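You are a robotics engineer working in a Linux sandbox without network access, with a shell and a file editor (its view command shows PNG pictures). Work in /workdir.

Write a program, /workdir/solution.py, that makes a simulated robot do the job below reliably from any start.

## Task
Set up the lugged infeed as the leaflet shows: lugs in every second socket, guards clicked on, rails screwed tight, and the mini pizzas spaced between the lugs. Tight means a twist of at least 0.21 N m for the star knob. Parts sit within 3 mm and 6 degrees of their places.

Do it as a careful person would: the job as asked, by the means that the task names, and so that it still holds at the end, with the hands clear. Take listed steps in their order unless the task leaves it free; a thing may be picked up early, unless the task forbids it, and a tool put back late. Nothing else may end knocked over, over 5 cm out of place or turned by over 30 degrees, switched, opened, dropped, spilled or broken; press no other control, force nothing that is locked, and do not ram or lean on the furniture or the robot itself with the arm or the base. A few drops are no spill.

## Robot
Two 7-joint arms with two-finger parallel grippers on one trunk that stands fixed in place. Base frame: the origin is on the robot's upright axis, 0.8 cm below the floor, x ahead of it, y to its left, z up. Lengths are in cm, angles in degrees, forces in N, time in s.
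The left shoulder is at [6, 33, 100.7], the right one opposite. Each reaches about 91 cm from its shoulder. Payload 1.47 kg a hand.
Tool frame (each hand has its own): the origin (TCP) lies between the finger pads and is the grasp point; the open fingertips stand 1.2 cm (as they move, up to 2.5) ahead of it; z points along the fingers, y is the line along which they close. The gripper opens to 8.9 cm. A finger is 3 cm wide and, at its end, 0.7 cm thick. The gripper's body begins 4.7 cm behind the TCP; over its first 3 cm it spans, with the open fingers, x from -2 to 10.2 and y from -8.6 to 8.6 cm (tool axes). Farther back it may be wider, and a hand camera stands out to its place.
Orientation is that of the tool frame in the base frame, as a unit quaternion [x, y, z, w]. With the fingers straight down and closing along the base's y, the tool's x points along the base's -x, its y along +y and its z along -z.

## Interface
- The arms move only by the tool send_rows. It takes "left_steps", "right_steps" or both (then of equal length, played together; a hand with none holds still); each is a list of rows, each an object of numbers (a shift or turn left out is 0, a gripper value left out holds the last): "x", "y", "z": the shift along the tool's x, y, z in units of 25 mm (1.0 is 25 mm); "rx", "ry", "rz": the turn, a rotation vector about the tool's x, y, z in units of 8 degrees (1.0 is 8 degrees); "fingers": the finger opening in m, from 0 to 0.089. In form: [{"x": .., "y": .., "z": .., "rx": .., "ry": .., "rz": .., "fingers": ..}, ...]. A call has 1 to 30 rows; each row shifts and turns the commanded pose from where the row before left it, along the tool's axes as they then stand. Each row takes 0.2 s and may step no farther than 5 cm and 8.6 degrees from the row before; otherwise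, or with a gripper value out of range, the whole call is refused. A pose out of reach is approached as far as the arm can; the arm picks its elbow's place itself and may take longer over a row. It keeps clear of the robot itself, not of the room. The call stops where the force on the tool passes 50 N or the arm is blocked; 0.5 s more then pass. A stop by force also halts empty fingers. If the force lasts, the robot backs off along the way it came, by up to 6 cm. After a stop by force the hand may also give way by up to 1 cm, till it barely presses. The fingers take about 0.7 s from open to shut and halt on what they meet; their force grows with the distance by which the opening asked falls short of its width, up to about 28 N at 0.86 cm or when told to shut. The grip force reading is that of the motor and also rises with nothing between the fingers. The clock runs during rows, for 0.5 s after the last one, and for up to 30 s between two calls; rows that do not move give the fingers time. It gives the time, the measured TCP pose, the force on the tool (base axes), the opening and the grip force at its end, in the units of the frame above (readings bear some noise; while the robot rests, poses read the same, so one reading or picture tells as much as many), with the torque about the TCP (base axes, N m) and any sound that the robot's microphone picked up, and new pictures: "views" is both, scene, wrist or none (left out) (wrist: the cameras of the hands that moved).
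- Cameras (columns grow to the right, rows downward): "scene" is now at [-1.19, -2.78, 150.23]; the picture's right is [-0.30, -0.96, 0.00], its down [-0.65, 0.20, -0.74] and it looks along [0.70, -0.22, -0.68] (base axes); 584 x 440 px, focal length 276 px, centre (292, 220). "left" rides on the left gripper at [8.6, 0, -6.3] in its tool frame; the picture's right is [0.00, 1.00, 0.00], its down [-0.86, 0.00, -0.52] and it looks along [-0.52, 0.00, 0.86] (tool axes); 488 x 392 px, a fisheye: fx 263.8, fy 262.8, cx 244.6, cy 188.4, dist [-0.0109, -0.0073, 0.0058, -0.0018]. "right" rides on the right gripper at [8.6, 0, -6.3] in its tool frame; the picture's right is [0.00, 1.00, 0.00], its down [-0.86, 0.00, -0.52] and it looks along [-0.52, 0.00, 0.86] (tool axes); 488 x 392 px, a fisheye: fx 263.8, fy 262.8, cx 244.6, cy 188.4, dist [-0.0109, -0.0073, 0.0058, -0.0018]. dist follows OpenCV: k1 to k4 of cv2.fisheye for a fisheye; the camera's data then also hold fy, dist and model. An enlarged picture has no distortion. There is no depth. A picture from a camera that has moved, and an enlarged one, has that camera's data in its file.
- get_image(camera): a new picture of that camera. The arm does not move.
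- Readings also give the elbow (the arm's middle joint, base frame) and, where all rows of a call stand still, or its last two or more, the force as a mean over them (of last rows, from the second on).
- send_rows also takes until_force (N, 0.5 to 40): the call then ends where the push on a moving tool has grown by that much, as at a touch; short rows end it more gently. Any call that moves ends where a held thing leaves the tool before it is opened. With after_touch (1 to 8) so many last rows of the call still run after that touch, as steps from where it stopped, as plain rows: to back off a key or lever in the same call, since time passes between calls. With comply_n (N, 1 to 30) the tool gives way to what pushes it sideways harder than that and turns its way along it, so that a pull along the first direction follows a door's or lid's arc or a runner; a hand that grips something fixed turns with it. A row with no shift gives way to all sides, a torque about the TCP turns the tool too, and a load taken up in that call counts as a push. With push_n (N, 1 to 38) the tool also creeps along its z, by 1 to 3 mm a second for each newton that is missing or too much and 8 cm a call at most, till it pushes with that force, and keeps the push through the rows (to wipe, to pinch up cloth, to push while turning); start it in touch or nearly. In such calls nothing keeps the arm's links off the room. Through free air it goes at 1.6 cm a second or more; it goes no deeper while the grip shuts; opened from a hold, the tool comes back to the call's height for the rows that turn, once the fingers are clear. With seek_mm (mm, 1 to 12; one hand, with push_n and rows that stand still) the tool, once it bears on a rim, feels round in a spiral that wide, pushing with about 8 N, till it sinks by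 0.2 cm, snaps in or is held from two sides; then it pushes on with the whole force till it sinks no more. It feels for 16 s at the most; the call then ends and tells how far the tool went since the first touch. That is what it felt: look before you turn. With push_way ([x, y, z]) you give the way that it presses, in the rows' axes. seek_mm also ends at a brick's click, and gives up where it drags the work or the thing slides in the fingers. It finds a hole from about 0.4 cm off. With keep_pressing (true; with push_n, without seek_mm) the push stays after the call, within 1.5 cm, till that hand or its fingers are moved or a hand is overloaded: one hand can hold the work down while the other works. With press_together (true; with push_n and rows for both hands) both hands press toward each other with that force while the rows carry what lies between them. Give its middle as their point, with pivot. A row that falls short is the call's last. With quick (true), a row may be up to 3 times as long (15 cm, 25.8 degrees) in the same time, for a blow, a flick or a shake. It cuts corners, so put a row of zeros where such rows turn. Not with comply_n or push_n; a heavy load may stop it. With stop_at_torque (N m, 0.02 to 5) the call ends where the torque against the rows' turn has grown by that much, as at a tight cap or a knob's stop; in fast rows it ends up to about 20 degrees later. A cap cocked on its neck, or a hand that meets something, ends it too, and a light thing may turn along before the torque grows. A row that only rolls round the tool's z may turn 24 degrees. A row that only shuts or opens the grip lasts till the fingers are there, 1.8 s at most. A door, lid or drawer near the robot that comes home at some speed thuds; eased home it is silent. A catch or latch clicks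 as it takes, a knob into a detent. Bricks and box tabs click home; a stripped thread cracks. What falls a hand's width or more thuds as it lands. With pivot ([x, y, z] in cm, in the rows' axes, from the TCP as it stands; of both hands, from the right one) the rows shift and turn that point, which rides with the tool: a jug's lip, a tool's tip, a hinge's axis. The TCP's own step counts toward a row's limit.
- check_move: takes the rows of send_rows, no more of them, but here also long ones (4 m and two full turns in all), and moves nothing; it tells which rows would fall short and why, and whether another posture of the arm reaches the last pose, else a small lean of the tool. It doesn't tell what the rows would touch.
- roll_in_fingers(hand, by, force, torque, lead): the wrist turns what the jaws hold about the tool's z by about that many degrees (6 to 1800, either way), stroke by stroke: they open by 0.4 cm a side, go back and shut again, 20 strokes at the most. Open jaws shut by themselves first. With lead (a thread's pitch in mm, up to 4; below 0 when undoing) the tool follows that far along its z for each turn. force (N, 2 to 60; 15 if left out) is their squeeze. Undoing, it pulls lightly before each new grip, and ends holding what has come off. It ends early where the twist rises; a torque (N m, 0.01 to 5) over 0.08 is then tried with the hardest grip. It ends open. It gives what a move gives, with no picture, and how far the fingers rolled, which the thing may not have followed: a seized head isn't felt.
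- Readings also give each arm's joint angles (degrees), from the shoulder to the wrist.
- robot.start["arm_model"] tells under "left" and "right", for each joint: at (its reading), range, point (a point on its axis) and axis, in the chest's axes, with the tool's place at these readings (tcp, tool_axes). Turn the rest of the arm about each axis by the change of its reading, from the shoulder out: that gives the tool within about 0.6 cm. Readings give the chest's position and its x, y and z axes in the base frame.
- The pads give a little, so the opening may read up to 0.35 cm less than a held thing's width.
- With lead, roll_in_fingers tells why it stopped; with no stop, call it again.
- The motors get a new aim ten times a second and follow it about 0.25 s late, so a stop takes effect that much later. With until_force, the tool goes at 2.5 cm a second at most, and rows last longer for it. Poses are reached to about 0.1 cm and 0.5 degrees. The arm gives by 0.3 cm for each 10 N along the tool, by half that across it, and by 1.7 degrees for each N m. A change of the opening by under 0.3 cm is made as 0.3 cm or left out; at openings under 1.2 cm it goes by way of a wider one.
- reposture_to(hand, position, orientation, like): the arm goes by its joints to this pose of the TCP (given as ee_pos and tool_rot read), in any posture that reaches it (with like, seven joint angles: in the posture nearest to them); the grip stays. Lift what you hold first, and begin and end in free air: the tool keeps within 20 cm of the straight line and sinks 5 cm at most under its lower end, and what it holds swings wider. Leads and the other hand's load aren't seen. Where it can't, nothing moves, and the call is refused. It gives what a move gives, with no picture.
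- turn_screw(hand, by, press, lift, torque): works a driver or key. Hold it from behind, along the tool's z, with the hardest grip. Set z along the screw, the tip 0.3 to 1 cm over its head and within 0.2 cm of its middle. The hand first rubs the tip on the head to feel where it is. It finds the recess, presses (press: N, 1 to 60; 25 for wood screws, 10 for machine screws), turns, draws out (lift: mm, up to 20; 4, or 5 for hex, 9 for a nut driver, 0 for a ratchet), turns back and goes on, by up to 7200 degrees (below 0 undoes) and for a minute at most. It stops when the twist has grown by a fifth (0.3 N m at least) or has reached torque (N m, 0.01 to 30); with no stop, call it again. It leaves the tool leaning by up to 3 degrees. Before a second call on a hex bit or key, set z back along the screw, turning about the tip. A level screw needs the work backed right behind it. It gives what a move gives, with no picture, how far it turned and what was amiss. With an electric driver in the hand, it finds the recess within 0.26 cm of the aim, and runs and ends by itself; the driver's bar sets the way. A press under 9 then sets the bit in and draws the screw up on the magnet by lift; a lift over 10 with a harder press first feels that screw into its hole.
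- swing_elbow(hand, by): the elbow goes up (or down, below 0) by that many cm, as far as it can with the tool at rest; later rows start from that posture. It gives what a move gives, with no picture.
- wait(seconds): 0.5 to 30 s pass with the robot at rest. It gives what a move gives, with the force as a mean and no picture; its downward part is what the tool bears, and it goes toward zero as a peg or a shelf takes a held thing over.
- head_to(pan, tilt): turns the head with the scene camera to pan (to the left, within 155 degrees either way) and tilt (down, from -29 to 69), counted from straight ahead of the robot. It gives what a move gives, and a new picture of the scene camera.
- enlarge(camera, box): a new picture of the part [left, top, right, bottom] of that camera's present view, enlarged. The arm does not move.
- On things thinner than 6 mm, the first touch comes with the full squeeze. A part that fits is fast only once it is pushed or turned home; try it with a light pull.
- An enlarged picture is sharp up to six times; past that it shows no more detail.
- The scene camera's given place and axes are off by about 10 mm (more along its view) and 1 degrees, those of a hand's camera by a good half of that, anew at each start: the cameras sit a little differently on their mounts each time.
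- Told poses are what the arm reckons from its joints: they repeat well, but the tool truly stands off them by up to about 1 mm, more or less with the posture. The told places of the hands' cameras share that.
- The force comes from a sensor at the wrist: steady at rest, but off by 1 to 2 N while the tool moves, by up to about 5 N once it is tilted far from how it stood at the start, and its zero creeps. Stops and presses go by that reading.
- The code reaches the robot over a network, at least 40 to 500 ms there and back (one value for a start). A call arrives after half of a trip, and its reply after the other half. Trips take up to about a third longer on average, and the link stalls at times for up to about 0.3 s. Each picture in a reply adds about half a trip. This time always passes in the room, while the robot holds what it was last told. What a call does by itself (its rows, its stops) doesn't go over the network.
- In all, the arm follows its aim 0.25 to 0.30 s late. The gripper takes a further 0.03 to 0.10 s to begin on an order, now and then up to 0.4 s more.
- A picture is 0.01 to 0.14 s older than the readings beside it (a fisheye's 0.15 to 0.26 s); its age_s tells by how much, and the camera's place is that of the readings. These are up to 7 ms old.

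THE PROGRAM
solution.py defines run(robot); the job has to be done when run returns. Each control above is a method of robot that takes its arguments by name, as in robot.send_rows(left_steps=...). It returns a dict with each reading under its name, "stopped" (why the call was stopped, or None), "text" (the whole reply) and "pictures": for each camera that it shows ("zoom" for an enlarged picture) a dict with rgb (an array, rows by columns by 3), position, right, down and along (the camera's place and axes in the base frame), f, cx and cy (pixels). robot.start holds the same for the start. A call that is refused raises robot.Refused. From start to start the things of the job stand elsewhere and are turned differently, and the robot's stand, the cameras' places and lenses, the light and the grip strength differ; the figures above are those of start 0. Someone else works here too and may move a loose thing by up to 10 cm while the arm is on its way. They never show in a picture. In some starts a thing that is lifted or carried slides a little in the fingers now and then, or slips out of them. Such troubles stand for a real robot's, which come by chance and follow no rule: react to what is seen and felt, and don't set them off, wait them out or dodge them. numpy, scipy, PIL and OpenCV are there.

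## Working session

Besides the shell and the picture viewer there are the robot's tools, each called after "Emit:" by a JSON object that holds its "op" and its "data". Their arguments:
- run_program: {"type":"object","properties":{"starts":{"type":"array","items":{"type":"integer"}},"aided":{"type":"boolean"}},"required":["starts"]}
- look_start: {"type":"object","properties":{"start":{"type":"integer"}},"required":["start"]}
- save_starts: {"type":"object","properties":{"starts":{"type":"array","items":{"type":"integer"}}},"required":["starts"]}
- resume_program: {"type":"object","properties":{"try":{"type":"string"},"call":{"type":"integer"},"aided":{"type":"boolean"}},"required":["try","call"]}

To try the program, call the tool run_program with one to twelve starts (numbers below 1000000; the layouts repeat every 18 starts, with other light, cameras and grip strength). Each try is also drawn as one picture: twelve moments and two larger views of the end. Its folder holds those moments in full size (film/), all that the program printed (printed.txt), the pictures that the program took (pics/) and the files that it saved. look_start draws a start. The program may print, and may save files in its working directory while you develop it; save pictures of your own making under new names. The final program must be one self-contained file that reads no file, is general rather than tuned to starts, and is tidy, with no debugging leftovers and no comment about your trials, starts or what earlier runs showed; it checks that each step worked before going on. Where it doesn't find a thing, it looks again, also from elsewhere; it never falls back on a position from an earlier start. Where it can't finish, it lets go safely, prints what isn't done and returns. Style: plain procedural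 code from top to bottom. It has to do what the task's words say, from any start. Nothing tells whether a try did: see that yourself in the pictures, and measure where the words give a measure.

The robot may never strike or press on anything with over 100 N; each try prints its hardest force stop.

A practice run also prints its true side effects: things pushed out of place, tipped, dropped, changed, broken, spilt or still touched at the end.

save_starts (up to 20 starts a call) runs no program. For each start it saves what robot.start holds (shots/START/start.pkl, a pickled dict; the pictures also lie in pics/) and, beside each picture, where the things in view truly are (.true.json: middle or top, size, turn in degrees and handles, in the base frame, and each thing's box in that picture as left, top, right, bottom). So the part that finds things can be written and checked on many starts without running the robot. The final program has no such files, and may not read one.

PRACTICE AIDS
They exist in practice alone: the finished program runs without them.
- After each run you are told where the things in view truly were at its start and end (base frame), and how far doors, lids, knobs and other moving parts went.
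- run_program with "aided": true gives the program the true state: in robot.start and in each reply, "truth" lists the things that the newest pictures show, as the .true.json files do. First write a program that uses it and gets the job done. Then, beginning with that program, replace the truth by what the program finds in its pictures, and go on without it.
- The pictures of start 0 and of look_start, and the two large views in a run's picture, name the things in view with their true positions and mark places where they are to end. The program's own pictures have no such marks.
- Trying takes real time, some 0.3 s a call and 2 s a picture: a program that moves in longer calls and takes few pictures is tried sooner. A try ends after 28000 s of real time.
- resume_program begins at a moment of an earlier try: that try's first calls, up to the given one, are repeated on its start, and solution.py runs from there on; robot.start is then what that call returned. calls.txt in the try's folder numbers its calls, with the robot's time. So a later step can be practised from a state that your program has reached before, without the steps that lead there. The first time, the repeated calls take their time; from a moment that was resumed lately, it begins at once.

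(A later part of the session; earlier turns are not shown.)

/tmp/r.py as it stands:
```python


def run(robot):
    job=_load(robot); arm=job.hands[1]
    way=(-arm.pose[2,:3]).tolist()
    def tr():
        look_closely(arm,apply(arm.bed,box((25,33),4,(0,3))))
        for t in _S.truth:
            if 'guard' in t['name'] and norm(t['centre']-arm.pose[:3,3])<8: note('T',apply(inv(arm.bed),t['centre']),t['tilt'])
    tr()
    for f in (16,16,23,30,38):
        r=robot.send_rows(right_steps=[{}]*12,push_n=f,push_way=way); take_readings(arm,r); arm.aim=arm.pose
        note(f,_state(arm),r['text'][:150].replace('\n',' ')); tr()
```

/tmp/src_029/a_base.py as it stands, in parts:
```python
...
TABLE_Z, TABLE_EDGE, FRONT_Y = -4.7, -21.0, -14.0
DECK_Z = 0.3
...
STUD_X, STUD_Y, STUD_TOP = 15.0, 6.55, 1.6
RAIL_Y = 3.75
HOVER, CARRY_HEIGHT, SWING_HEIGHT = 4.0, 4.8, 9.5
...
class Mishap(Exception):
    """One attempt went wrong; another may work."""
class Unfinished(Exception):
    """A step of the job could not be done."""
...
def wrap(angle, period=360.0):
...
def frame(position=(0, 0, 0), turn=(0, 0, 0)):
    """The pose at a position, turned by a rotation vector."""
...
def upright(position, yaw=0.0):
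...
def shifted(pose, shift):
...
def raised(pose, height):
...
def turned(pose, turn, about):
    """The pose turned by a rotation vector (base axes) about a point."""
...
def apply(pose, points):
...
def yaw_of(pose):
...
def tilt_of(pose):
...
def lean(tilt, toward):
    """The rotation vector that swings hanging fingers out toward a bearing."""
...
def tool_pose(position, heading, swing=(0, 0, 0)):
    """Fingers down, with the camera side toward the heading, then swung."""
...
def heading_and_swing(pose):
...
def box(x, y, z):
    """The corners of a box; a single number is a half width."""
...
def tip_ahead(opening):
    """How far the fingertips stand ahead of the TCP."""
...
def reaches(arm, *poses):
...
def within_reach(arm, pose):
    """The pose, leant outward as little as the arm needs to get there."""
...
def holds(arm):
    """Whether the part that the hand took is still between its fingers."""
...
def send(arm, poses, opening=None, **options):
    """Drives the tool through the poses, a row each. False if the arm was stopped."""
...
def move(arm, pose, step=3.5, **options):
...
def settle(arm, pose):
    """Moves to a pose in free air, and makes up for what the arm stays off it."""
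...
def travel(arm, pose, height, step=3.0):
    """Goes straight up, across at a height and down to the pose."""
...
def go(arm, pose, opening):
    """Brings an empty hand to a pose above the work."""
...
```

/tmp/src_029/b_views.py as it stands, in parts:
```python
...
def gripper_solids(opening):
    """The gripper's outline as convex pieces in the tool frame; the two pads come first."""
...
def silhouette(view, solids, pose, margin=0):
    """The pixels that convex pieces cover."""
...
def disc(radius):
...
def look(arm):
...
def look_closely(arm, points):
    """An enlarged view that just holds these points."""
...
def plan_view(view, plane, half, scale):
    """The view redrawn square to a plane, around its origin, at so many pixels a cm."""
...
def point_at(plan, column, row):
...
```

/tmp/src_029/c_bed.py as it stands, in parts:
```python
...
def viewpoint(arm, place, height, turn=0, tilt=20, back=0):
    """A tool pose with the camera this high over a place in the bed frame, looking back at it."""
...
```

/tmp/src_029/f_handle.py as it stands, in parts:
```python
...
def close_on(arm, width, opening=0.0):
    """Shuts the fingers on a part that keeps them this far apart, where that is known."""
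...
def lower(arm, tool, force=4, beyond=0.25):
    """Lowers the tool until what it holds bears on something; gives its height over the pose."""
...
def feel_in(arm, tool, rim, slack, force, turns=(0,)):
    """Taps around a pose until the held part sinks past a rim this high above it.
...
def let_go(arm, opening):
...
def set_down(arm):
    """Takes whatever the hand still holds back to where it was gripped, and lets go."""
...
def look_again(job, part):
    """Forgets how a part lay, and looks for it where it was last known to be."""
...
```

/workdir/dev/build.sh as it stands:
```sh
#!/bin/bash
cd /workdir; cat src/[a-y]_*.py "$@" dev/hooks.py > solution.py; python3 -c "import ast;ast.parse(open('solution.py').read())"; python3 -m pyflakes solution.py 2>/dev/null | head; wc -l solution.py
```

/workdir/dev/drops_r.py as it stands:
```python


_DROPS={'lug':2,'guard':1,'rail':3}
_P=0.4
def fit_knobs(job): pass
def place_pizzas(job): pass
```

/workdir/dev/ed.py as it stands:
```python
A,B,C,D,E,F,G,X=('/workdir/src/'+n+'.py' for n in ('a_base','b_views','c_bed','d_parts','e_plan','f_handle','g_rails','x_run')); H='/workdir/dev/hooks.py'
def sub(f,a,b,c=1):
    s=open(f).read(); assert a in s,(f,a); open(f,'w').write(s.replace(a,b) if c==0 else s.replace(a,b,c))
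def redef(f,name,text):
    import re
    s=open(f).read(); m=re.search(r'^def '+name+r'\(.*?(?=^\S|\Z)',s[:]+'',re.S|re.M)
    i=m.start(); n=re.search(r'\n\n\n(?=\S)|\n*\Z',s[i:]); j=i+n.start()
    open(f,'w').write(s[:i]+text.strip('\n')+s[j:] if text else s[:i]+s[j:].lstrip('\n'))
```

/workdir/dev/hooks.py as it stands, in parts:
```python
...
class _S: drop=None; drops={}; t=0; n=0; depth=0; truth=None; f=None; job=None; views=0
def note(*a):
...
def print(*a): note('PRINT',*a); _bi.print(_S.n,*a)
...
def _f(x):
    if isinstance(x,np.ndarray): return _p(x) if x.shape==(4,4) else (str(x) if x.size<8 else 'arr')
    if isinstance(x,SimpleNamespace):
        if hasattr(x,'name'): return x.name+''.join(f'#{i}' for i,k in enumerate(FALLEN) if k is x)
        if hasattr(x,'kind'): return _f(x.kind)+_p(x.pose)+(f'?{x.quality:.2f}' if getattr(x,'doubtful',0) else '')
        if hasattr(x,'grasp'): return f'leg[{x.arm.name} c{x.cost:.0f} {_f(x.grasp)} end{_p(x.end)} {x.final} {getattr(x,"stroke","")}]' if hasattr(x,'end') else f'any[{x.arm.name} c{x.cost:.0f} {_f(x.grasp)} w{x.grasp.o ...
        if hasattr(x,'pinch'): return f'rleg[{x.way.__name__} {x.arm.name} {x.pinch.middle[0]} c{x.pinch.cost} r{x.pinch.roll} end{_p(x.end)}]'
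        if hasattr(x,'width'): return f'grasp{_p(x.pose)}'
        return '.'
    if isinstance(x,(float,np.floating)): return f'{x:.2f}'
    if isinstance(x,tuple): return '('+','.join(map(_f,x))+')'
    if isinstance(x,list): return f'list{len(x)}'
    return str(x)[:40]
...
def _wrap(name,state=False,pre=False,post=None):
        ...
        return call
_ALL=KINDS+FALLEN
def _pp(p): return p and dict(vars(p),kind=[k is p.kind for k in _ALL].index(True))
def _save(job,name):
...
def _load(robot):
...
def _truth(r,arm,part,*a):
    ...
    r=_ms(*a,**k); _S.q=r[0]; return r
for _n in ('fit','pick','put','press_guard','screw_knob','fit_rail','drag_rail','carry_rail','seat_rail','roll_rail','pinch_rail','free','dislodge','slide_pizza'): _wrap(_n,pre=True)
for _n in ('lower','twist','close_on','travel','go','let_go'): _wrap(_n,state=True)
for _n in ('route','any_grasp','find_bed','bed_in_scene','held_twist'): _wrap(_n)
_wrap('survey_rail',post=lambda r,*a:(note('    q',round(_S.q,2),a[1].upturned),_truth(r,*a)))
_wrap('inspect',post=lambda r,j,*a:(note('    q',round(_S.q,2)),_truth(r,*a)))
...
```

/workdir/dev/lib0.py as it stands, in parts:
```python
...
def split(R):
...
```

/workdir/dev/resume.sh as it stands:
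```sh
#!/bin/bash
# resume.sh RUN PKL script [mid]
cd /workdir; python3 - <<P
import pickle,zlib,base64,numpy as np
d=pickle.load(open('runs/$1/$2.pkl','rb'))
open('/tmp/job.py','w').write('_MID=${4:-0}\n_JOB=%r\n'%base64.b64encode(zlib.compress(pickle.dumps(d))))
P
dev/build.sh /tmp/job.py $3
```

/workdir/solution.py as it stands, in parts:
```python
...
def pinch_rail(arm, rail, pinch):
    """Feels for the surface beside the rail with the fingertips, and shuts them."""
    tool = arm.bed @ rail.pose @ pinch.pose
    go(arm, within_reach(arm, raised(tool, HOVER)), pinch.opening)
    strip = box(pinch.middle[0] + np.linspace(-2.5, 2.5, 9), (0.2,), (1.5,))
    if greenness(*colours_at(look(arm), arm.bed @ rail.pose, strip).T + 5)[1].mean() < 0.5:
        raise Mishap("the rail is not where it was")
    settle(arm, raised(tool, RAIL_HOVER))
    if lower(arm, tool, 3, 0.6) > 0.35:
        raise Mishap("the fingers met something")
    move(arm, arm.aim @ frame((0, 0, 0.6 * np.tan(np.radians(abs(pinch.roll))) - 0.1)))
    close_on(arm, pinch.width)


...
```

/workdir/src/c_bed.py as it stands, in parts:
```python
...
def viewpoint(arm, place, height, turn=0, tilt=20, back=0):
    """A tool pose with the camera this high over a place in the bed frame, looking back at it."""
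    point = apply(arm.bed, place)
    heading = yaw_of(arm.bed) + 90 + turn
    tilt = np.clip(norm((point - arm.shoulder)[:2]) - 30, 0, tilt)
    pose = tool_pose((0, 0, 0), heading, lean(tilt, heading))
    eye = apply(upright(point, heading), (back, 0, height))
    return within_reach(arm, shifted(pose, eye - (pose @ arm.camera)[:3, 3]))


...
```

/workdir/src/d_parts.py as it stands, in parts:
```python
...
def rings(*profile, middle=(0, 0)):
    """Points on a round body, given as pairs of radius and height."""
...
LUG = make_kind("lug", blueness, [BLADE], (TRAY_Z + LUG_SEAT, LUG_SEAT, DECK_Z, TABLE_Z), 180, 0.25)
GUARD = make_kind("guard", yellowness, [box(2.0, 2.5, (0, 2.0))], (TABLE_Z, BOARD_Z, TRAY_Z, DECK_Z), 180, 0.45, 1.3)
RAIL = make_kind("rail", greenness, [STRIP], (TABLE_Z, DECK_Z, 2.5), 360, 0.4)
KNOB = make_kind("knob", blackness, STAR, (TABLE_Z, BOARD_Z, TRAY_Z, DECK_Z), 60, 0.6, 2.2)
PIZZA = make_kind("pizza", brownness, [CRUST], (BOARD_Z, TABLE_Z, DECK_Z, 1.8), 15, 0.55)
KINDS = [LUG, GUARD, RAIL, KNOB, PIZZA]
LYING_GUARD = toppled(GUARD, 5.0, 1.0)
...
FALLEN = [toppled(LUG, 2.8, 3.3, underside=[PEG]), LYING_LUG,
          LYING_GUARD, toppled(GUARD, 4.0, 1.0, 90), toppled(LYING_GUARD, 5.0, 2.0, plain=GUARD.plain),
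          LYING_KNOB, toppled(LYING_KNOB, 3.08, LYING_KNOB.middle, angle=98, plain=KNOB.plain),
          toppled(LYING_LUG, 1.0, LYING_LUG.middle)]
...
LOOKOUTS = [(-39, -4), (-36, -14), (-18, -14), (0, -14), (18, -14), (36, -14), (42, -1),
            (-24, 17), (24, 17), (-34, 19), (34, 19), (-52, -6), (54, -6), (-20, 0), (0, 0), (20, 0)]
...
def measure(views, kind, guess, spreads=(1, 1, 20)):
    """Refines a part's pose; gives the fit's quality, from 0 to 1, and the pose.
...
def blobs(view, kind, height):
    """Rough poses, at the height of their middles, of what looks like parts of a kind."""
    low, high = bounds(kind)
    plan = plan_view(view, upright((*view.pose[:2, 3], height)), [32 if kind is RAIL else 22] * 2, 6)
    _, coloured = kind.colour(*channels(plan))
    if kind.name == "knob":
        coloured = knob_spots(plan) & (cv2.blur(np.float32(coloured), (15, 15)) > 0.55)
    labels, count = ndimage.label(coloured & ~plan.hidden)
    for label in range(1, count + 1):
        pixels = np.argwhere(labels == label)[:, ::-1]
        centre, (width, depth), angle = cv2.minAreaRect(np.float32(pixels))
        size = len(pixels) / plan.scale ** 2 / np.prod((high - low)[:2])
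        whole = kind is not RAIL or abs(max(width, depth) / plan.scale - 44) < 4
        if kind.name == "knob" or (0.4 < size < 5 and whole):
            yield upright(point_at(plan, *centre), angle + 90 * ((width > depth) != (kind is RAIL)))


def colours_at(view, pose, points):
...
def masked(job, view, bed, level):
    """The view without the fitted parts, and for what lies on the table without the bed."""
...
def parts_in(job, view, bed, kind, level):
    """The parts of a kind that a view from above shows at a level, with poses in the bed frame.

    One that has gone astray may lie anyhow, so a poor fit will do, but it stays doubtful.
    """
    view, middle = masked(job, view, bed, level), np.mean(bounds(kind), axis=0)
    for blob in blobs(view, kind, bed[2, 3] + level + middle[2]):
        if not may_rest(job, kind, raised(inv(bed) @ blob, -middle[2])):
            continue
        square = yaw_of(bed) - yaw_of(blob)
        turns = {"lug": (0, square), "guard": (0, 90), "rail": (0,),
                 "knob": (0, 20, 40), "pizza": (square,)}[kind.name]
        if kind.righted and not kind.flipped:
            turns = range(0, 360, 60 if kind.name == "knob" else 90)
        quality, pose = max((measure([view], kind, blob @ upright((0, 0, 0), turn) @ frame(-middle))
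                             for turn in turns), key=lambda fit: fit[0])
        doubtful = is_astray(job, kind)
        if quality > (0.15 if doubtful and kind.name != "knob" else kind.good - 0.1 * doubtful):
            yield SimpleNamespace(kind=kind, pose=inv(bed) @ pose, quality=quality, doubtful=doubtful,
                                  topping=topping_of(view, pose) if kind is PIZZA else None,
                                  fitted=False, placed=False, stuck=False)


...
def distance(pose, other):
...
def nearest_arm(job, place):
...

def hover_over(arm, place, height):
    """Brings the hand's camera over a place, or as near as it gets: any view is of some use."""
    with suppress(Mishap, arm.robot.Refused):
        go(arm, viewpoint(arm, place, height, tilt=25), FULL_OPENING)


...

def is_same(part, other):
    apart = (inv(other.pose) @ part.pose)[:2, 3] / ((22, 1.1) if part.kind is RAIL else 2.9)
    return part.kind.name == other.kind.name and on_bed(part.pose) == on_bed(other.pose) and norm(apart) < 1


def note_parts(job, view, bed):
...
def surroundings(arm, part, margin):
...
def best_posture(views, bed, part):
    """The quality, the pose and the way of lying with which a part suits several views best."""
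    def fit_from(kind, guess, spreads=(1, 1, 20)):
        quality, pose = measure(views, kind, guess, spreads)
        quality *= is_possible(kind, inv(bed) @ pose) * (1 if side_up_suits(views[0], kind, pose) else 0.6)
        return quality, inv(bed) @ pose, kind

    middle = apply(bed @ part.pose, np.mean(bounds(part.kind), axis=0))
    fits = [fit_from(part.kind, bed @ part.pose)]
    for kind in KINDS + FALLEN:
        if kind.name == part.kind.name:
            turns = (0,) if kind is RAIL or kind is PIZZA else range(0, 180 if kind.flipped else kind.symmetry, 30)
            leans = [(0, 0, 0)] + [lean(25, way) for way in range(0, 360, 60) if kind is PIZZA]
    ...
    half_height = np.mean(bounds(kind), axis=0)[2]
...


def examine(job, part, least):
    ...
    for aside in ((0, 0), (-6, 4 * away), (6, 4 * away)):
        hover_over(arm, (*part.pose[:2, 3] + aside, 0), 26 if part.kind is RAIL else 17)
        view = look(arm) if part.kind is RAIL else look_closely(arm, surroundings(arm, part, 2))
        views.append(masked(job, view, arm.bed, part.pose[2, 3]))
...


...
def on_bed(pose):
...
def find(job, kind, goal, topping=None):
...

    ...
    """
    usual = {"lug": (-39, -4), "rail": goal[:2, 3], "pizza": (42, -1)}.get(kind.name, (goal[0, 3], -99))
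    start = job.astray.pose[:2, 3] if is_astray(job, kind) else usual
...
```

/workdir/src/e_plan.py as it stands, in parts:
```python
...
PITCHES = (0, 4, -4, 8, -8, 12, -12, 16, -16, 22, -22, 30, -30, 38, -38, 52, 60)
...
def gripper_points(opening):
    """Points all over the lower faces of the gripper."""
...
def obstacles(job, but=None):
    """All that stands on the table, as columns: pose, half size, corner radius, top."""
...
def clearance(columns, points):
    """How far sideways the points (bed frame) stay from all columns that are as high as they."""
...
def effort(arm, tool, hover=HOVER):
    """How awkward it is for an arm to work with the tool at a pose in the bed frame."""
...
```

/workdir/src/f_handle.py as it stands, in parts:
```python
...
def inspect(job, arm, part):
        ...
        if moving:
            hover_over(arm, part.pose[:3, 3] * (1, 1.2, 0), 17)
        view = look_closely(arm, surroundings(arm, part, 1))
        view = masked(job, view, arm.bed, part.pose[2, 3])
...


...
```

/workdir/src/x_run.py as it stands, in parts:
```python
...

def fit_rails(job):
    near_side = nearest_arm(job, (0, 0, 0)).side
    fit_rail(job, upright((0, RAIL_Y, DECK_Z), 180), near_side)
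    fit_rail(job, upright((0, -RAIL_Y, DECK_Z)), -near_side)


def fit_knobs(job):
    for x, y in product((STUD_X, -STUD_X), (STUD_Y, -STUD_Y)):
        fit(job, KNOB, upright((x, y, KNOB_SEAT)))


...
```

View /workdir/dev/o.png

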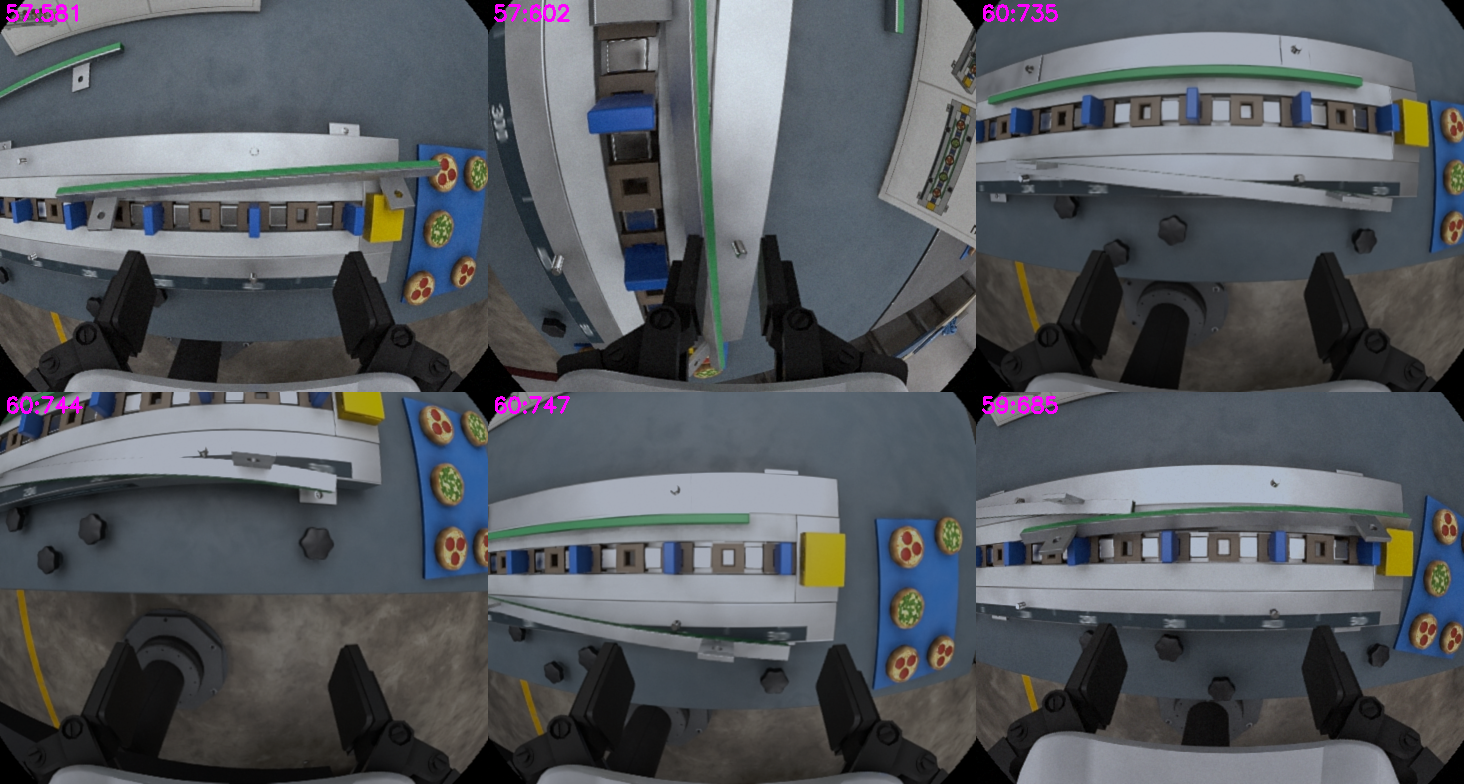

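```bash
cd /workdir; cp -r src /tmp/src_031; cat > src/g_rails.py <<'E'


# ---------------------------------------------------------------- finding and handling the rails

RAIL_HOVER = 2.7
EASY_ROLL, MOST_ROLL = 18, 26
ROLLS = sorted(range(-MOST_ROLL, MOST_ROLL + 1, 2), key=abs)
TURNING_PLACE = np.array([4.7, -2.5, DECK_Z])


def greenest_line(job, view, bed, plane, turns, leeway):
    """The greenest line of a rail's length near a plane's origin: how much of it is green, and its pose."""
    red, green, blue = cv2.split(cv2.GaussianBlur(view.rgb, (0, 0), 0.7))
    shade = cv2.dilate(np.clip(np.minimum(green - red - 4, green - blue + 2) / 8, 0, 1), disc(1))
    for part in job.parts:
        if part.kind is RAIL and part.fitted:
            pieces = [box((x, x + 2), (-0.8, 1.1), (0, 1.9)) for x in range(-23, 23, 2)]
            shade[silhouette(view, pieces, bed @ part.pose, 2)] = 0
    shades = SimpleNamespace(**{**vars(view), "rgb": shade * ~view.hidden})
    lines = []
    for turn in turns:
        plan = plan_view(shades, bed @ plane @ upright((0, 0, 0), turn), np.add(leeway, (22, 0)), 4)
        means = cv2.GaussianBlur(cv2.blur(plan.rgb, (177, 1))[:, 88:-88], (0, 0), 1.0)
        _, share, _, middle = cv2.minMaxLoc(means)
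        lines.append((share, inv(bed) @ upright(point_at(plan, middle[0] + 88, middle[1]), yaw_of(plan.corner))))
    return max(lines, key=lambda found: found[0])


def find_rail(job, rail):
    """Finds a rail roughly. It is looked for at a slant, so that some green shows however it lies."""
    x, y = rail.pose[:2, 3]
    first = (x, max(y - 14, -19))
    spots = sorted([first] + LOOKOUTS, key=lambda spot: norm(np.subtract(spot, first)))
    for spot, leeway in [(spot, 15) for spot in spots[:4]] + [(spot, 45) for spot in spots]:
        arm = nearest_arm(job, (*spot, 0))
        hover_over(arm, (*spot, 0), 19, tilt=45)
        view = look(arm)
        for level in (DECK_Z, TABLE_Z):
            share, pose = greenest_line(job, masked(job, view, arm.bed, level), arm.bed,
                                        frame((x, y, level + 0.4)), range(-90, 90), (leeway, leeway))
            if share > 0.45 and on_bed(pose) == (level == DECK_Z):
                rail.pose = pose @ frame((0, 0.6, -0.4))
                return
    raise Unfinished("a rail was not found")


def hole_contrast(view, rail, height):
    """How clearly the holes in both tabs show, were the tabs at this height."""
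    def contrast(x, y):
        hole, steel = (np.median(colours_at(view, rail, rings((radius, height), middle=(x, y))).sum(1))
                       for radius in (0.25, 0.85))
        return np.log((steel + 10) / (hole + 10))

    return max(min(contrast(x - STUD_X, y), contrast(x + STUD_X, y))
               for x, y in product(np.arange(-0.6, 0.65, 0.1), (-3.0, -2.8, -2.6)))


def way_round(view, bed, strip):
    """A rail's pose and how it lies, told by its tabs. Lying flat on the steel deck, they hardly show."""
    def likelihood(way):
        pose, lie = way
        faint = lie == "upright" and pose[1, 1] * pose[1, 3] < 0
        return hole_contrast(view, bed @ pose, 0.3 if lie == "upright" else 1.4) + 0.3 * faint

    return max(product((strip, strip @ upright((0, 0.4, 0), 180)), ("upright", "upturned")), key=likelihood)


def lies_along(rail, y):
    return abs(rail.pose[1, 3] - y) < 1.6 and abs(wrap(yaw_of(rail.pose), 180)) < 3


def has_room(rail):
    """Whether a rail lies where its tabs can't lean on anything."""
    return not on_bed(rail.pose) or (lies_along(rail, -3.6) and abs(abs(rail.pose[0, 3]) - 4.7) < 2.5)


def survey_rail(job, rail):
    """Measures a rail from high enough to see both its ends. False if its strip doesn't show from there."""
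    arm = nearest_arm(job, rail.pose[:3, 3])
    hover_over(arm, rail.pose[:3, 3], 25)
    view = look(arm)
    _, line_pose = greenest_line(job, view, arm.bed, raised(rail.pose, 1.5), np.arange(-4, 4.1, 0.5), (12, 3))
    quality, pose = measure([view], RAIL, arm.bed @ line_pose @ frame((0, -0.2, -1.5)), (1, 1, 3))
    if quality > RAIL.good:
        rail.pose = inv(arm.bed) @ pose
        if rail.lie is None and has_room(rail):
            rail.pose, rail.lie = way_round(view, arm.bed, rail.pose)
    return quality > RAIL.good


def locate_rail(job, rail):
    """Sees where a rail is, and how it lies: upright, upturned, standing on its strip, or None if unsure."""
    if not (rail.placed and survey_rail(job, rail)):
        rail.lie = None
        find_rail(job, rail)
        if not survey_rail(job, rail):
            rail.lie = "standing"


def bar_pinch(x, heading, pitch, roll, opening=2.6):
    """A grip across the bar, with the tool rolled about the bar to reach farther."""
    middle = (x, 0, 0.75 + 0.35 * abs(np.sin(np.radians(roll))))
    pose = frame(middle, (roll, 0, 0)) @ tool_pose((0, 0, 0), heading, lean(pitch, 0))
    lowest = apply(pose, gripper_solids(opening)[:2])[..., 2].min()
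    return SimpleNamespace(pose=pose @ frame((0, 0, (0.1 - lowest) / pose[2, 2])), middle=middle, roll=roll,
                           width=1.4, opening=opening, cost=abs(roll) + 0.2 * abs(pitch) + 5 * abs(x))


def tab_pinch(place, heading, pitch, opening=4.2):
    """A grip across a tab, whose sides stay square to the pads however far the tool leans."""
    tip = place + 1.5 * np.sin(np.radians(pitch)) * np.array([0, -1.0 * (heading < 0), 1])
    pose = tool_pose(tip, heading, lean(pitch, heading)) @ frame((0, 0, -tip_ahead(opening)))
    return SimpleNamespace(pose=pose, middle=tip, roll=0, width=3.0, opening=opening, cost=pitch)


def workable(job, rail, arm, tool, opening):
    return (effort(arm, tool, RAIL_HOVER) < np.inf and
            clearance(obstacles(job, rail), apply(raised(tool, 0.3), gripper_points(opening))) > 0.3)


def first_holds(job, rail, pose, pinches):
    """The arms and pinches that work on the rail at a pose, the easiest first."""
    options = sorted(product(job.arms, pinches), key=lambda option: option[1].cost + 0.1 * effort(
        option[0], pose @ option[1].pose, RAIL_HOVER))
    return ((arm, pinch) for arm, pinch in options if workable(job, rail, arm, pose @ pinch.pose, pinch.opening))


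def rail_legs(job, rail, way, pinches, ends_for):
    """The ways to take the rail to an end pose, where the tool is rolled as little as it can be."""
    for arm, pinch in first_holds(job, rail, rail.pose, pinches):
        for roll, end in product([0] if way is drag_rail else ROLLS, ends_for(arm)):
            tool = end @ turned(pinch.pose, (roll - pinch.roll, 0, 0), pinch.middle)
            if workable(job, rail, arm, tool, pinch.width + 1.2):
                yield SimpleNamespace(arm=arm, pinch=pinch, way=way, end=end, tool=arm.bed @ tool)


def drag_legs(job, rail):
    """The ways to drag a rail on the table to where it is easier to lift."""
    def strain(pose):
        roll = next((pinch.cost for _, pinch in first_holds(job, rail, pose, lifts)), np.inf)
        return max(roll, EASY_ROLL - 4) + 0.3 * distance(pose, rail.pose)

    lifts = [bar_pinch(0, heading, 0, roll) for heading, roll in product((0, 180), ROLLS)]
    present = strain(rail.pose)
    if present <= EASY_ROLL or rail.pose[1, 3] < 0:
        return
    pinches = [tab_pinch(*style) for style in product(box(STUD_X, (-2.6,), (0.1,)), (90, -90), range(0, 56, 4))]
    x, yaw = rail.pose[0, 3], 180 * round(yaw_of(rail.pose) / 180)
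    places = [upright((x + np.sign(x) * shift, y, TABLE_Z), yaw) for shift, y in
              product(range(0, 15, 2), np.arange(11.8 if yaw else 15.2, 18, 0.9))]
    for cost, place in sorted(((strain(place), place) for place in places), key=lambda pair: pair[0]):
        if cost < present - 3:
            yield from rail_legs(job, rail, drag_rail, pinches, lambda arm: [place])


def tip_legs(job, rail):
    """The ways to tip a rail toward the robot: from upside down onto its strip, or from there over."""
    place, heading, pitches, opening = (((0,), (3.0,)), 90, range(0, 36, 4), 5.6) if rail.lie == "standing" else (
        ((-2.6,), (1.2,)), -90, range(0, 16, 4), 4.2)
    pinches = [tab_pinch(tab, heading, pitch, opening) for tab, pitch in product(box(STUD_X, *place), pitches)]
    for arm, pinch in first_holds(job, rail, rail.pose, pinches):
        yield SimpleNamespace(arm=arm, pinch=pinch, way=tip_rail, end=shifted(rail.pose, (0, -0.8, 0)))


def carry_legs(job, rail, goal, misses):
    """The ways to carry a rail to the deck: beside its goal if it is upright, else to the turning place."""
    def berths(arm):
        if rail.lie == "upright":
            return [shifted(goal, (x * arm.side, 0.18 * goal[1, 3], 0)) for x in (10, 7)]
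        yaw = 180 if rail.lie == "upturned" else 180 * round(yaw_of(rail.pose) / 180)
        return [upright(TURNING_PLACE * (side, 1, 1), yaw) for side in (arm.side, -arm.side)]

    opening = 2.6 if has_room(rail) else 4.2
    pinches = [bar_pinch(x, heading, 0, roll, opening)
               for x, heading, roll in product(0.6 * np.arange(-8, 9), (0, 180), ROLLS)]
    for pinch in pinches:
        pinch.cost += job.random.uniform(0, 60 * misses)
    return rail_legs(job, rail, carry_rail, pinches, berths)


def rail_routes(job, rail, goal, misses):
    """A rail is dragged within easy reach, carried to the deck, and from there set on its studs."""
    tabs_away = rail.pose[1, 1] < 0
    if has_room(rail) and (rail.lie == "standing" or (rail.lie == "upturned" and on_bed(rail.pose) and tabs_away)):
        yield from tip_legs(job, rail)
    elif not on_bed(rail.pose):
        yield from drag_legs(job, rail)
    elif rail.lie == "upright" and lies_along(rail, goal[1, 3]) and tabs_away == (goal[1, 3] > 0):
        pinches = [bar_pinch(*style) for style in product((0, 2.8, -2.8), (0, 180), PITCHES[:11], ROLLS)]
        yield from rail_legs(job, rail, seat_rail, pinches, lambda arm: [goal])
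    yield from carry_legs(job, rail, goal, misses)


def pinch_rail(arm, rail, pinch):
    """Feels for the surface beside the rail with the fingertips, and shuts them."""
    tool = arm.bed @ rail.pose @ pinch.pose
    go(arm, within_reach(arm, raised(tool, HOVER)), pinch.opening)
    settle(arm, raised(tool, RAIL_HOVER))
    if lower(arm, tool, 3, 0.6) > 0.35:
        raise Mishap("the fingers met something")
    move(arm, arm.aim @ frame((0, 0, (pinch.opening - pinch.width) / 2 * np.tan(np.radians(abs(pinch.roll))) - 0.1)))
    close_on(arm, pinch.width)


def drag_rail(arm, leg):
    if not move(arm, raised(leg.tool, arm.aim[2, 3] + 0.1 - leg.tool[2, 3]), 0.4, until_force=15):
        raise Mishap("the rail is stuck")


def tip_rail(arm, leg):
    edge, angles = apply(arm.bed, leg.end[:3, 3]), np.linspace(0, min(72, tilt_of(arm.aim) - 95), 16)
    send(arm, [turned(arm.aim, angle * arm.aim[:3, 1], edge) for angle in angles])


def carry_rail(arm, leg):
    """Lifts the rail just over the lugs, turns it round there if need be, and lays it on the deck."""
    way, heading = [raised(leg.tool, 2)], heading_and_swing(leg.tool)[0]
    if abs(wrap(heading_and_swing(arm.aim)[0] - heading)) > 90:
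        places = apply(arm.bed, box((10 * arm.side,), (2, 0, -2, -4), (7.3,)))
        over = next((place for place in places if reaches(arm, tool_pose(place, 0))), places[-1])
        way[:0] = tool_pose(over, heading + 180), tool_pose(over, heading)
    move(arm, within_reach(arm, raised(arm.aim, 3)), 0.3)
    for pose in way:
        travel(arm, within_reach(arm, pose), CARRY_HEIGHT, 2)
    lower(arm, leg.tool, 4, 0.8)


def seat_rail(arm, leg):
    move(arm, raised(arm.aim, RAIL_HOVER), 0.5)
    move(arm, raised(leg.tool, RAIL_HOVER), 1)
    feel_in(arm, leg.tool, STUD_TOP - DECK_Z, 0.35, 3, (-2, -1, 0, 1, 2))


def fit_rail(job, rail, goal):
    """Brings a rail to its goal and checks that it lies there."""
    rail.fitted, misses, tabs = False, 0, box(STUD_X, (0,), (0,))
    for _ in range(30):
        locate_rail(job, rail)
        if rail.lie == "upright" and np.all(np.abs(apply(inv(goal) @ rail.pose, tabs) - tabs) < (0.6, 0.35, 0.6)):
            rail.pose, rail.fitted = goal, True
            return
        leg = next(rail_routes(job, rail, goal, misses), None)
        if leg is None:
            raise Unfinished("no hand can get at a rail")
        rail.placed, misses = False, misses + 1
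        try:
            pinch_rail(leg.arm, rail, leg.pinch)
            misses = 0
            leg.way(leg.arm, leg)
            let_go(leg.arm, leg.pinch.width + 1.2)
            rail.pose, rail.placed = leg.end, rail.lie == "upright"
        except (Mishap, job.robot.Refused) as trouble:
            break_off(leg.arm, rail, trouble)
    raise Unfinished("a rail could not be fitted")
E
python3 - <<'E'
exec(open('dev/ed.py').read())
sub(G,'''    move(arm, arm.aim @ frame((0, 0, (pinch.opening - pinch.width) / 2 * np.tan(np.radians(abs(pinch.roll))) - 0.1)))
''','''    move(arm, arm.aim @ frame((0, 0, 0.6 * np.tan(np.radians(abs(pinch.roll))) - 0.1)))
''')
redef(F,'recover','''
def break_off(arm, part, trouble):
    """Frees the hand after a mishap; a part that slipped out is taken to be under it."""
    print(f"Trying again, since {trouble}.")
    if arm.width is not None and not holds(arm):
        part.pose = inv(arm.bed) @ arm.pose @ inv(arm.gripped_at) @ arm.bed @ part.pose
    set_down(arm)


def recover(job, arm, part, trouble):
    break_off(arm, part, trouble)
    look_again(job, part)
''')
redef(X,'fit_rails','''
def fit_rails(job):
    """Fits the far rail and the near one, and sees that the far one has stayed on its studs."""
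    side = nearest_arm(job, (0, 0, 0)).side
    far, near = (SimpleNamespace(kind=RAIL, pose=upright((x * side, 17, TABLE_Z)), doubtful=False,
                                 fitted=False, placed=False, lie=None) for x in (25, -25))
    job.parts += [far, near]
    for rail, y, yaw in ((far, RAIL_Y, 180), (near, -RAIL_Y, 0), (far, RAIL_Y, 180)):
        fit_rail(job, rail, upright((0, y, DECK_Z), yaw))
''')
sub(C,"tilt = np.clip(norm((point - arm.shoulder)[:2]) - 30, 0, tilt)","tilt *= np.clip((norm((point - arm.shoulder)[:2]) - 30) / 25, 0, 1)")
sub(D,"def hover_over(arm, place, height):","def hover_over(arm, place, height, tilt=25):")
sub(D,"viewpoint(arm, place, height, tilt=25)","viewpoint(arm, place, height, tilt=tilt)")
sub(D,"KINDS = [LUG, GUARD, RAIL, KNOB, PIZZA]","KINDS = [LUG, GUARD, KNOB, PIZZA]")
sub(D,"(TABLE_Z, DECK_Z, 2.5), 360, 0.4)","(DECK_Z, TABLE_Z), 360, 0.5)")
sub(G,"for level in (DECK_Z, TABLE_Z):","for level in RAIL.levels:")
sub(D,"[32 if kind is RAIL else 22] * 2, 6)","(22, 22), 6)")
sub(D,'''        whole = kind is not RAIL or abs(max(width, depth) / plan.scale - 44) < 4
        if kind.name == "knob" or (0.4 < size < 5 and whole):
            yield upright(point_at(plan, *centre), angle + 90 * ((width > depth) != (kind is RAIL)))''','''        if kind.name == "knob" or 0.4 < size < 5:
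            yield upright(point_at(plan, *centre), angle + 90 * (width > depth))''')
sub(D,'''turns = {"lug": (0, square), "guard": (0, 90), "rail": (0,),
                 "knob": (0, 20, 40), "pizza": (square,)}[kind.name]''','''turns = {"lug": (0, square), "guard": (0, 90), "knob": (0, 20, 40), "pizza": (square,)}[kind.name]''')
redef(D,'is_same','''
def is_same(part, other):
    return (part.kind.name == other.kind.name and on_bed(part.pose) == on_bed(other.pose)
            and distance(part.pose, other.pose) < 2.9)
''')
sub(D,"(0,) if kind is RAIL or kind is PIZZA else","(0,) if kind is PIZZA else")
sub(D,''', 0), 26 if part.kind is RAIL else 17)
        view = look(arm) if part.kind is RAIL else look_closely(arm, surroundings(arm, part, 2))''',''', 0), 17)
        view = look_closely(arm, surroundings(arm, part, 2))''')
sub(D,'''"rail": goal[:2, 3], ''','')
sub(H,"_ALL=KINDS+FALLEN","_ALL=KINDS[:2]+[RAIL]+KINDS[2:]+FALLEN")
sub(H,"'roll_rail',","'tip_rail',")
sub(H,"_wrap('survey_rail',post=lambda r,*a:(note('    q',round(_S.q,2),a[1].upturned),_truth(r,*a)))","""_wrap('greenest_line'); _wrap('survey_rail',post=lambda r,*a:note('    q',round(_S.q,2)))
_lr=locate_rail
def locate_rail(job,rail):
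    _S.job=job; _S.kind='rail'; _save(job,f'job{_S.n}.pkl'); _lr(job,rail); note('locate_rail',rail.lie); _truth(0,job.arms[0],rail)""")
sub(H,"{x.way.__name__} ","")
sub(H,"{x.pinch.middle[0]} c{x.pinch.cost}","x{x.pinch.middle[0]:.1f} c{x.pinch.cost:.0f}")
E
grep -n "RAIL\b" src/[b-f]*.py | cut -c1-150
cat > dev/r_rails.py <<'E'

def run(robot):
    job=_load(robot); job.astray=None
    job.parts=[p for p in job.parts if p.kind is not RAIL]
    rails=[SimpleNamespace(kind=RAIL,pose=upright((x,y,DECK_Z if f else TABLE_Z),180*f),doubtful=False,fitted=bool(f),placed=bool(f),lie='upright' if f else None) for x,y,f in _RAILS]
    job.parts+=rails; far,near=rails
    for rail, y, yaw in ((far, RAIL_Y, 180), (near, -RAIL_Y, 0), (far, RAIL_Y, 180)):
        fit_rail(job, rail, upright((0, y, DECK_Z), yaw))
E
cat > dev/RL <<'E'
#!/usr/bin/env python3
import sys,re
for run in sys.argv[1:]:
    L=open(f'/workdir/runs/{run}/log.txt').read().splitlines(); print('\n==',run,end=' '); on=False
    for i,l in enumerate(L):
        if '> fit_rail' in l: on=True; print('\nFIT',end=' ')
        elif '> fit ' in l: on=False
        if 'verdict' in l: print('\n',l.split('verdict')[1])
        if not on: continue
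        if 'greenest_line' in l: print('g'+re.search(r'-> \(0?([\d.]+)',l)[1],end=' ')
        elif re.search(r'  q [\d.]+',l): print('q'+l.split()[-1].lstrip('0'),end=' ')
        elif 'locate_rail' in l:
            p=re.search(r'\((\S+),(\S+),(\S+) y(\S+)',L[i+1]); t=re.findall(r'-?[\d.]+',L[i+2].split('true')[1]) if 'true' in L[i+2] else None
            ok=l.split()[-1]=='upright' and (not t or t[4]=='0')
            print(f'[{int(l[:4])} '+('ok' if ok else f'{l.split()[-1]} {float(p[1]):.1f},{float(p[2]):.1f} y{float(p[4]):.0f} |'+(f' {float(t[0]):.1f},{float(t[1]):.1f},{float(t[2]):.1f} y{float(t[3]):.0f} t{t[4]}' if t else ''))+']',end=' ')
        elif m:=re.search(r'> (drag|carry|seat|tip)_rail \w+ rleg\[(\w)\w+ (x\S+)',l): print(m[1].upper()+m[2]+(m[3] if m[1]=='carry' and float(m[3][1:]) else ''),end=' ')
        elif 'PRINT' in l: print('<'+l.split('since')[-1].split('PRINT')[-1][:34]+'>',end='\n   ')
        elif 'Error' in l or 'Unfinished:' in l: print(l[:150])
E
chmod +x dev/RL; (echo "_RAILS=[(0,3.75,1),(7,-5.4,0)]"; cat dev/r_rails.py) > /tmp/r.py; dev/resume.sh 031_start60 job735 /tmp/r.py
```

```text
src/d_parts.py:91:RAIL = make_kind("rail", greenness, [STRIP], (DECK_Z, TABLE_Z), 360, 0.5)
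src/d_parts.py:128:    plans = [plan_view(view, upright(middle, yaw_of(guess)), half, 12 if kind is RAIL else 24) for view in views]
src/d_parts.py:173:        if part.fitted and part.kind is not RAIL:
src/e_plan.py:66:            half = np.maximum(np.array(size) / 2, part.kind is RAIL) - radius
2011 solution.py
```

Emit:
{"op": "resume_program", "data": {"try": "031_start60", "call": 735, "aided": true}}

```text
start 60: the program crashed; ended at 1723 s after 130 calls; force stops 0; side effects: none; picture: runs/032_start60/film.png
truly, at the start (base frame, cm): pusher lug middle [57.1, 33.9, 76.1], turned -86.0 degrees; pusher lug middle [57.4, 28.9, 76.1], turned -86.0 degrees; pusher lug middle [61.5, 34.3, 76.1], turned -86.0 degrees; pusher lug middle [61.9, 29.3, 76.1], turned -86.0 degrees; pusher lug middle [66.0, 34.6, 76.1], turned -86.0 degrees; pusher lug middle [66.4, 29.6, 76.1], turned -86.0 degrees; guide rail middle [83.8, 17.3, 74.0], turned -86.0 degrees; guide rail middle [86.6, -29.4, 74.0], turned -95.0 degrees; pepperoni mini pizza middle [58.0, -52.3, 74.9], turned -81.0 degrees; spinach mini pizza middle [76.6, -58.1, 74.9], turned 173.0 degrees; pepperoni mini pizza middle [59.3, -60.2, 74.9], turned 19.0 degrees; spinach mini pizza middle [65.9, -51.0, 74.9], turned 69.0 degrees; pepperoni mini pizza middle [73.8, -49.6, 74.9], turned 119.0 degrees; sprocket guard middle [55.7, 9.6, 74.2], turned -84.0 degrees; sprocket guard middle [56.3, -18.6, 74.2], turned -94.0 degrees; star knob middle [52.6, -3.8, 74.6], turned -152.0 degrees
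truly, at the end (base frame, cm): pusher lug middle [66.8, 17.6, 78.8], turned -86.0 degrees; pusher lug middle [69.1, -12.3, 78.8], turned -86.0 degrees; pusher lug middle [67.5, 7.6, 78.8], turned -86.0 degrees; pusher lug middle [69.8, -22.3, 78.8], turned -85.0 degrees; pusher lug middle [68.3, -2.3, 78.8], turned -86.0 degrees; pusher lug middle [70.6, -32.2, 78.8], turned -86.0 degrees; guide rail middle [71.2, 1.1, 79.0], turned 32.0 degrees; guide rail middle [82.2, -10.2, 78.0], turned 70.0 degrees; pepperoni mini pizza middle [58.0, -52.3, 74.9], turned -81.0 degrees; spinach mini pizza middle [76.6, -58.1, 74.9], turned 173.0 degrees; pepperoni mini pizza middle [59.3, -60.2, 74.9], turned 19.0 degrees; spinach mini pizza middle [65.9, -51.0, 74.9], turned 69.0 degrees; pepperoni mini pizza middle [73.8, -49.6, 74.9], turned 119.0 degrees; sprocket guard middle [66.5, 21.5, 79.2], turned -86.0 degrees; sprocket guard middle [56.9, -24.8, 74.2], turned -128.0 degrees; star knob middle [52.6, -3.8, 74.6], turned -152.0 degrees
87 Trying again, since the arm did not get there.
116 Trying again, since the part is not in the fingers.
Traceback (most recent call last):
  File "solution.py", line 2002, in run
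    try: _run(_R(robot))
         ~~~~^^^^^^^^^^^
  File "solution.py", line 1888, in run
    fit_rail(job, rail, upright((0, y, DECK_Z), yaw))
    ~~~~~~~~^^^^^^^^^^^^^^^^^^^^^^^^^^^^^^^^^^^^^^^^^
  File "solution.py", line 1922, in w
    try: r=fn(*a,**k)
           ~~^^^^^^^^
  File "solution.py", line 1771, in fit_rail
    raise Unfinished("no hand can get at a rail")
<run_path>.Unfinished: no hand can get at a rail
```

```bash
cd /workdir; dev/RL 032_start60
```

```text
== 032_start60 
FIT g.99 q.99 [3 upright -2.0,3.8 y180 | -0.1,5.6,2.0 y180 t3] SEATr g.99 q.97 [22 upright 1.8,3.8 y180 | 1.9,5.7,1.9 y180 t3] SEATr g.99 q.99 [41 upright -1.8,3.7 y-180 | 0.1,5.6,2.0 y180 t3] SEATr g.99 q.99 [60 upright 0.3,3.9 y-180 | 1.9,5.7,1.9 y180 t3] 
FIT g.49 g.76 q.83 [69 None -9.8,1.0 y-62 | -8.3,3.0,1.0 y118 t0] CARRYrx2.4 < the arm did not get there.>
   g.87 g.66 g.15 q.48 [107 standing 5.0,16.9 y1 | 3.9,13.2,0.0 y156 t11] < the part is not in the fingers.>
   g.87 g.80 g.77 q.61 [130 upright 3.4,11.4 y156 | 3.9,13.2,0.0 y156 t11] <run_path>.Unfinished: no hand can get at a rail
```

```bash
cd /workdir; dev/L 032_start60 76 90 200 | cut -c1-200; grep " travel" runs/032_start60/log.txt | sed 's/  */ /g' | awk '$1>76 && $1<92' | cut -c1-200; python3 - <<'E'
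exec(open('dev/ed.py').read())
sub(G,"[:, 88:-88], (0, 0), 1.0)","[:, 88:-88], (0, 0), 6, sigmaY=1)")
E
python3 dev/t_vv.py 032_start60:65,96,104
```

```text
 77 1624 lower right (66.36,2.19,81.70 y32.5 t156.0) 3 0.60 -> -0.18 at(-9.63,-1.65,3.52 y118.2 t156.2) F[ 0.09 -1.51 0.5 ] T[0.17 0.04 0.08] w4.22 g0.0 J[ 42 61 -10 52 -16 70 11]
 79 1627 close_on right 1.40 -> None at(-9.30,-1.48,3.48 y117.8 t155.7) F[ 2.61 -1.3 2.9 ] T[ 0.3 0.03 -0.05] w1.36 g28.6 J[ 42 61 -10 52 -16 70 11]
 79 1627 > carry_rail right rleg[right x2.4 c36 r24 end(-4.70,-2.50,0.30 y0.0 t0.0)] 
 87 1640 PRINT Trying again, since the arm did not get there.
 91 1648 travel right (66.37,2.13,83.37 y32.5 t156.2) 7 2 -> None at(-9.58,-1.65,5.27 y118.1 t156.3) F[-0.15 -0.69 -2.4 ] T[0. 0.01 0.06] w1.19 g27.7 J[ 41 60 -8 51 -17 73 10]
```

View /workdir/dev/o.png

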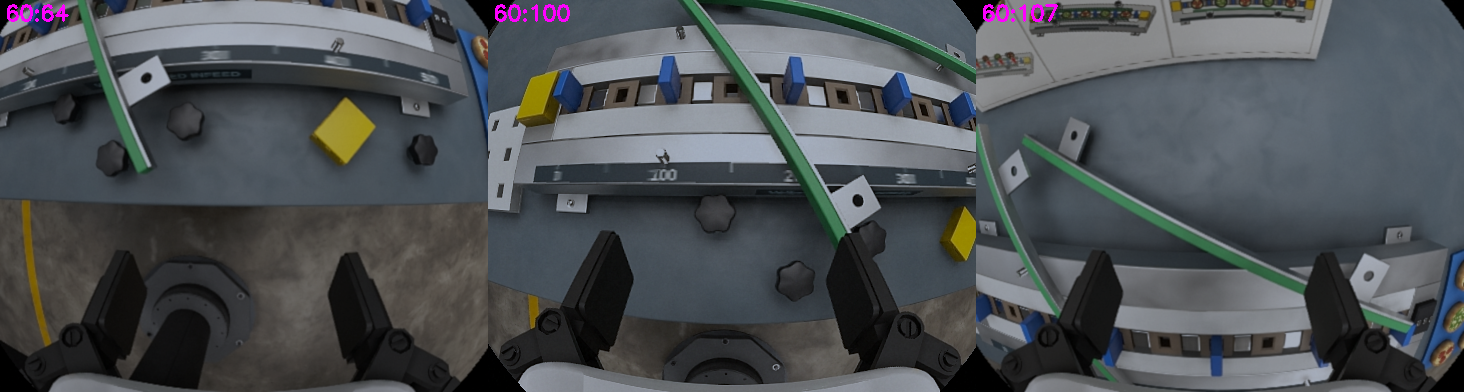

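```bash
cd /workdir; sed -i 's/first = (x, max(y - 14, -19))/first = (x, max(y - 13, -16))/' src/g_rails.py; sed -i "s/_DROPS=.*/_DROPS={'rail':3}/" dev/drops_r.py; dev/build.sh dev/drops_r.py
```

```text
2006 solution.py
```

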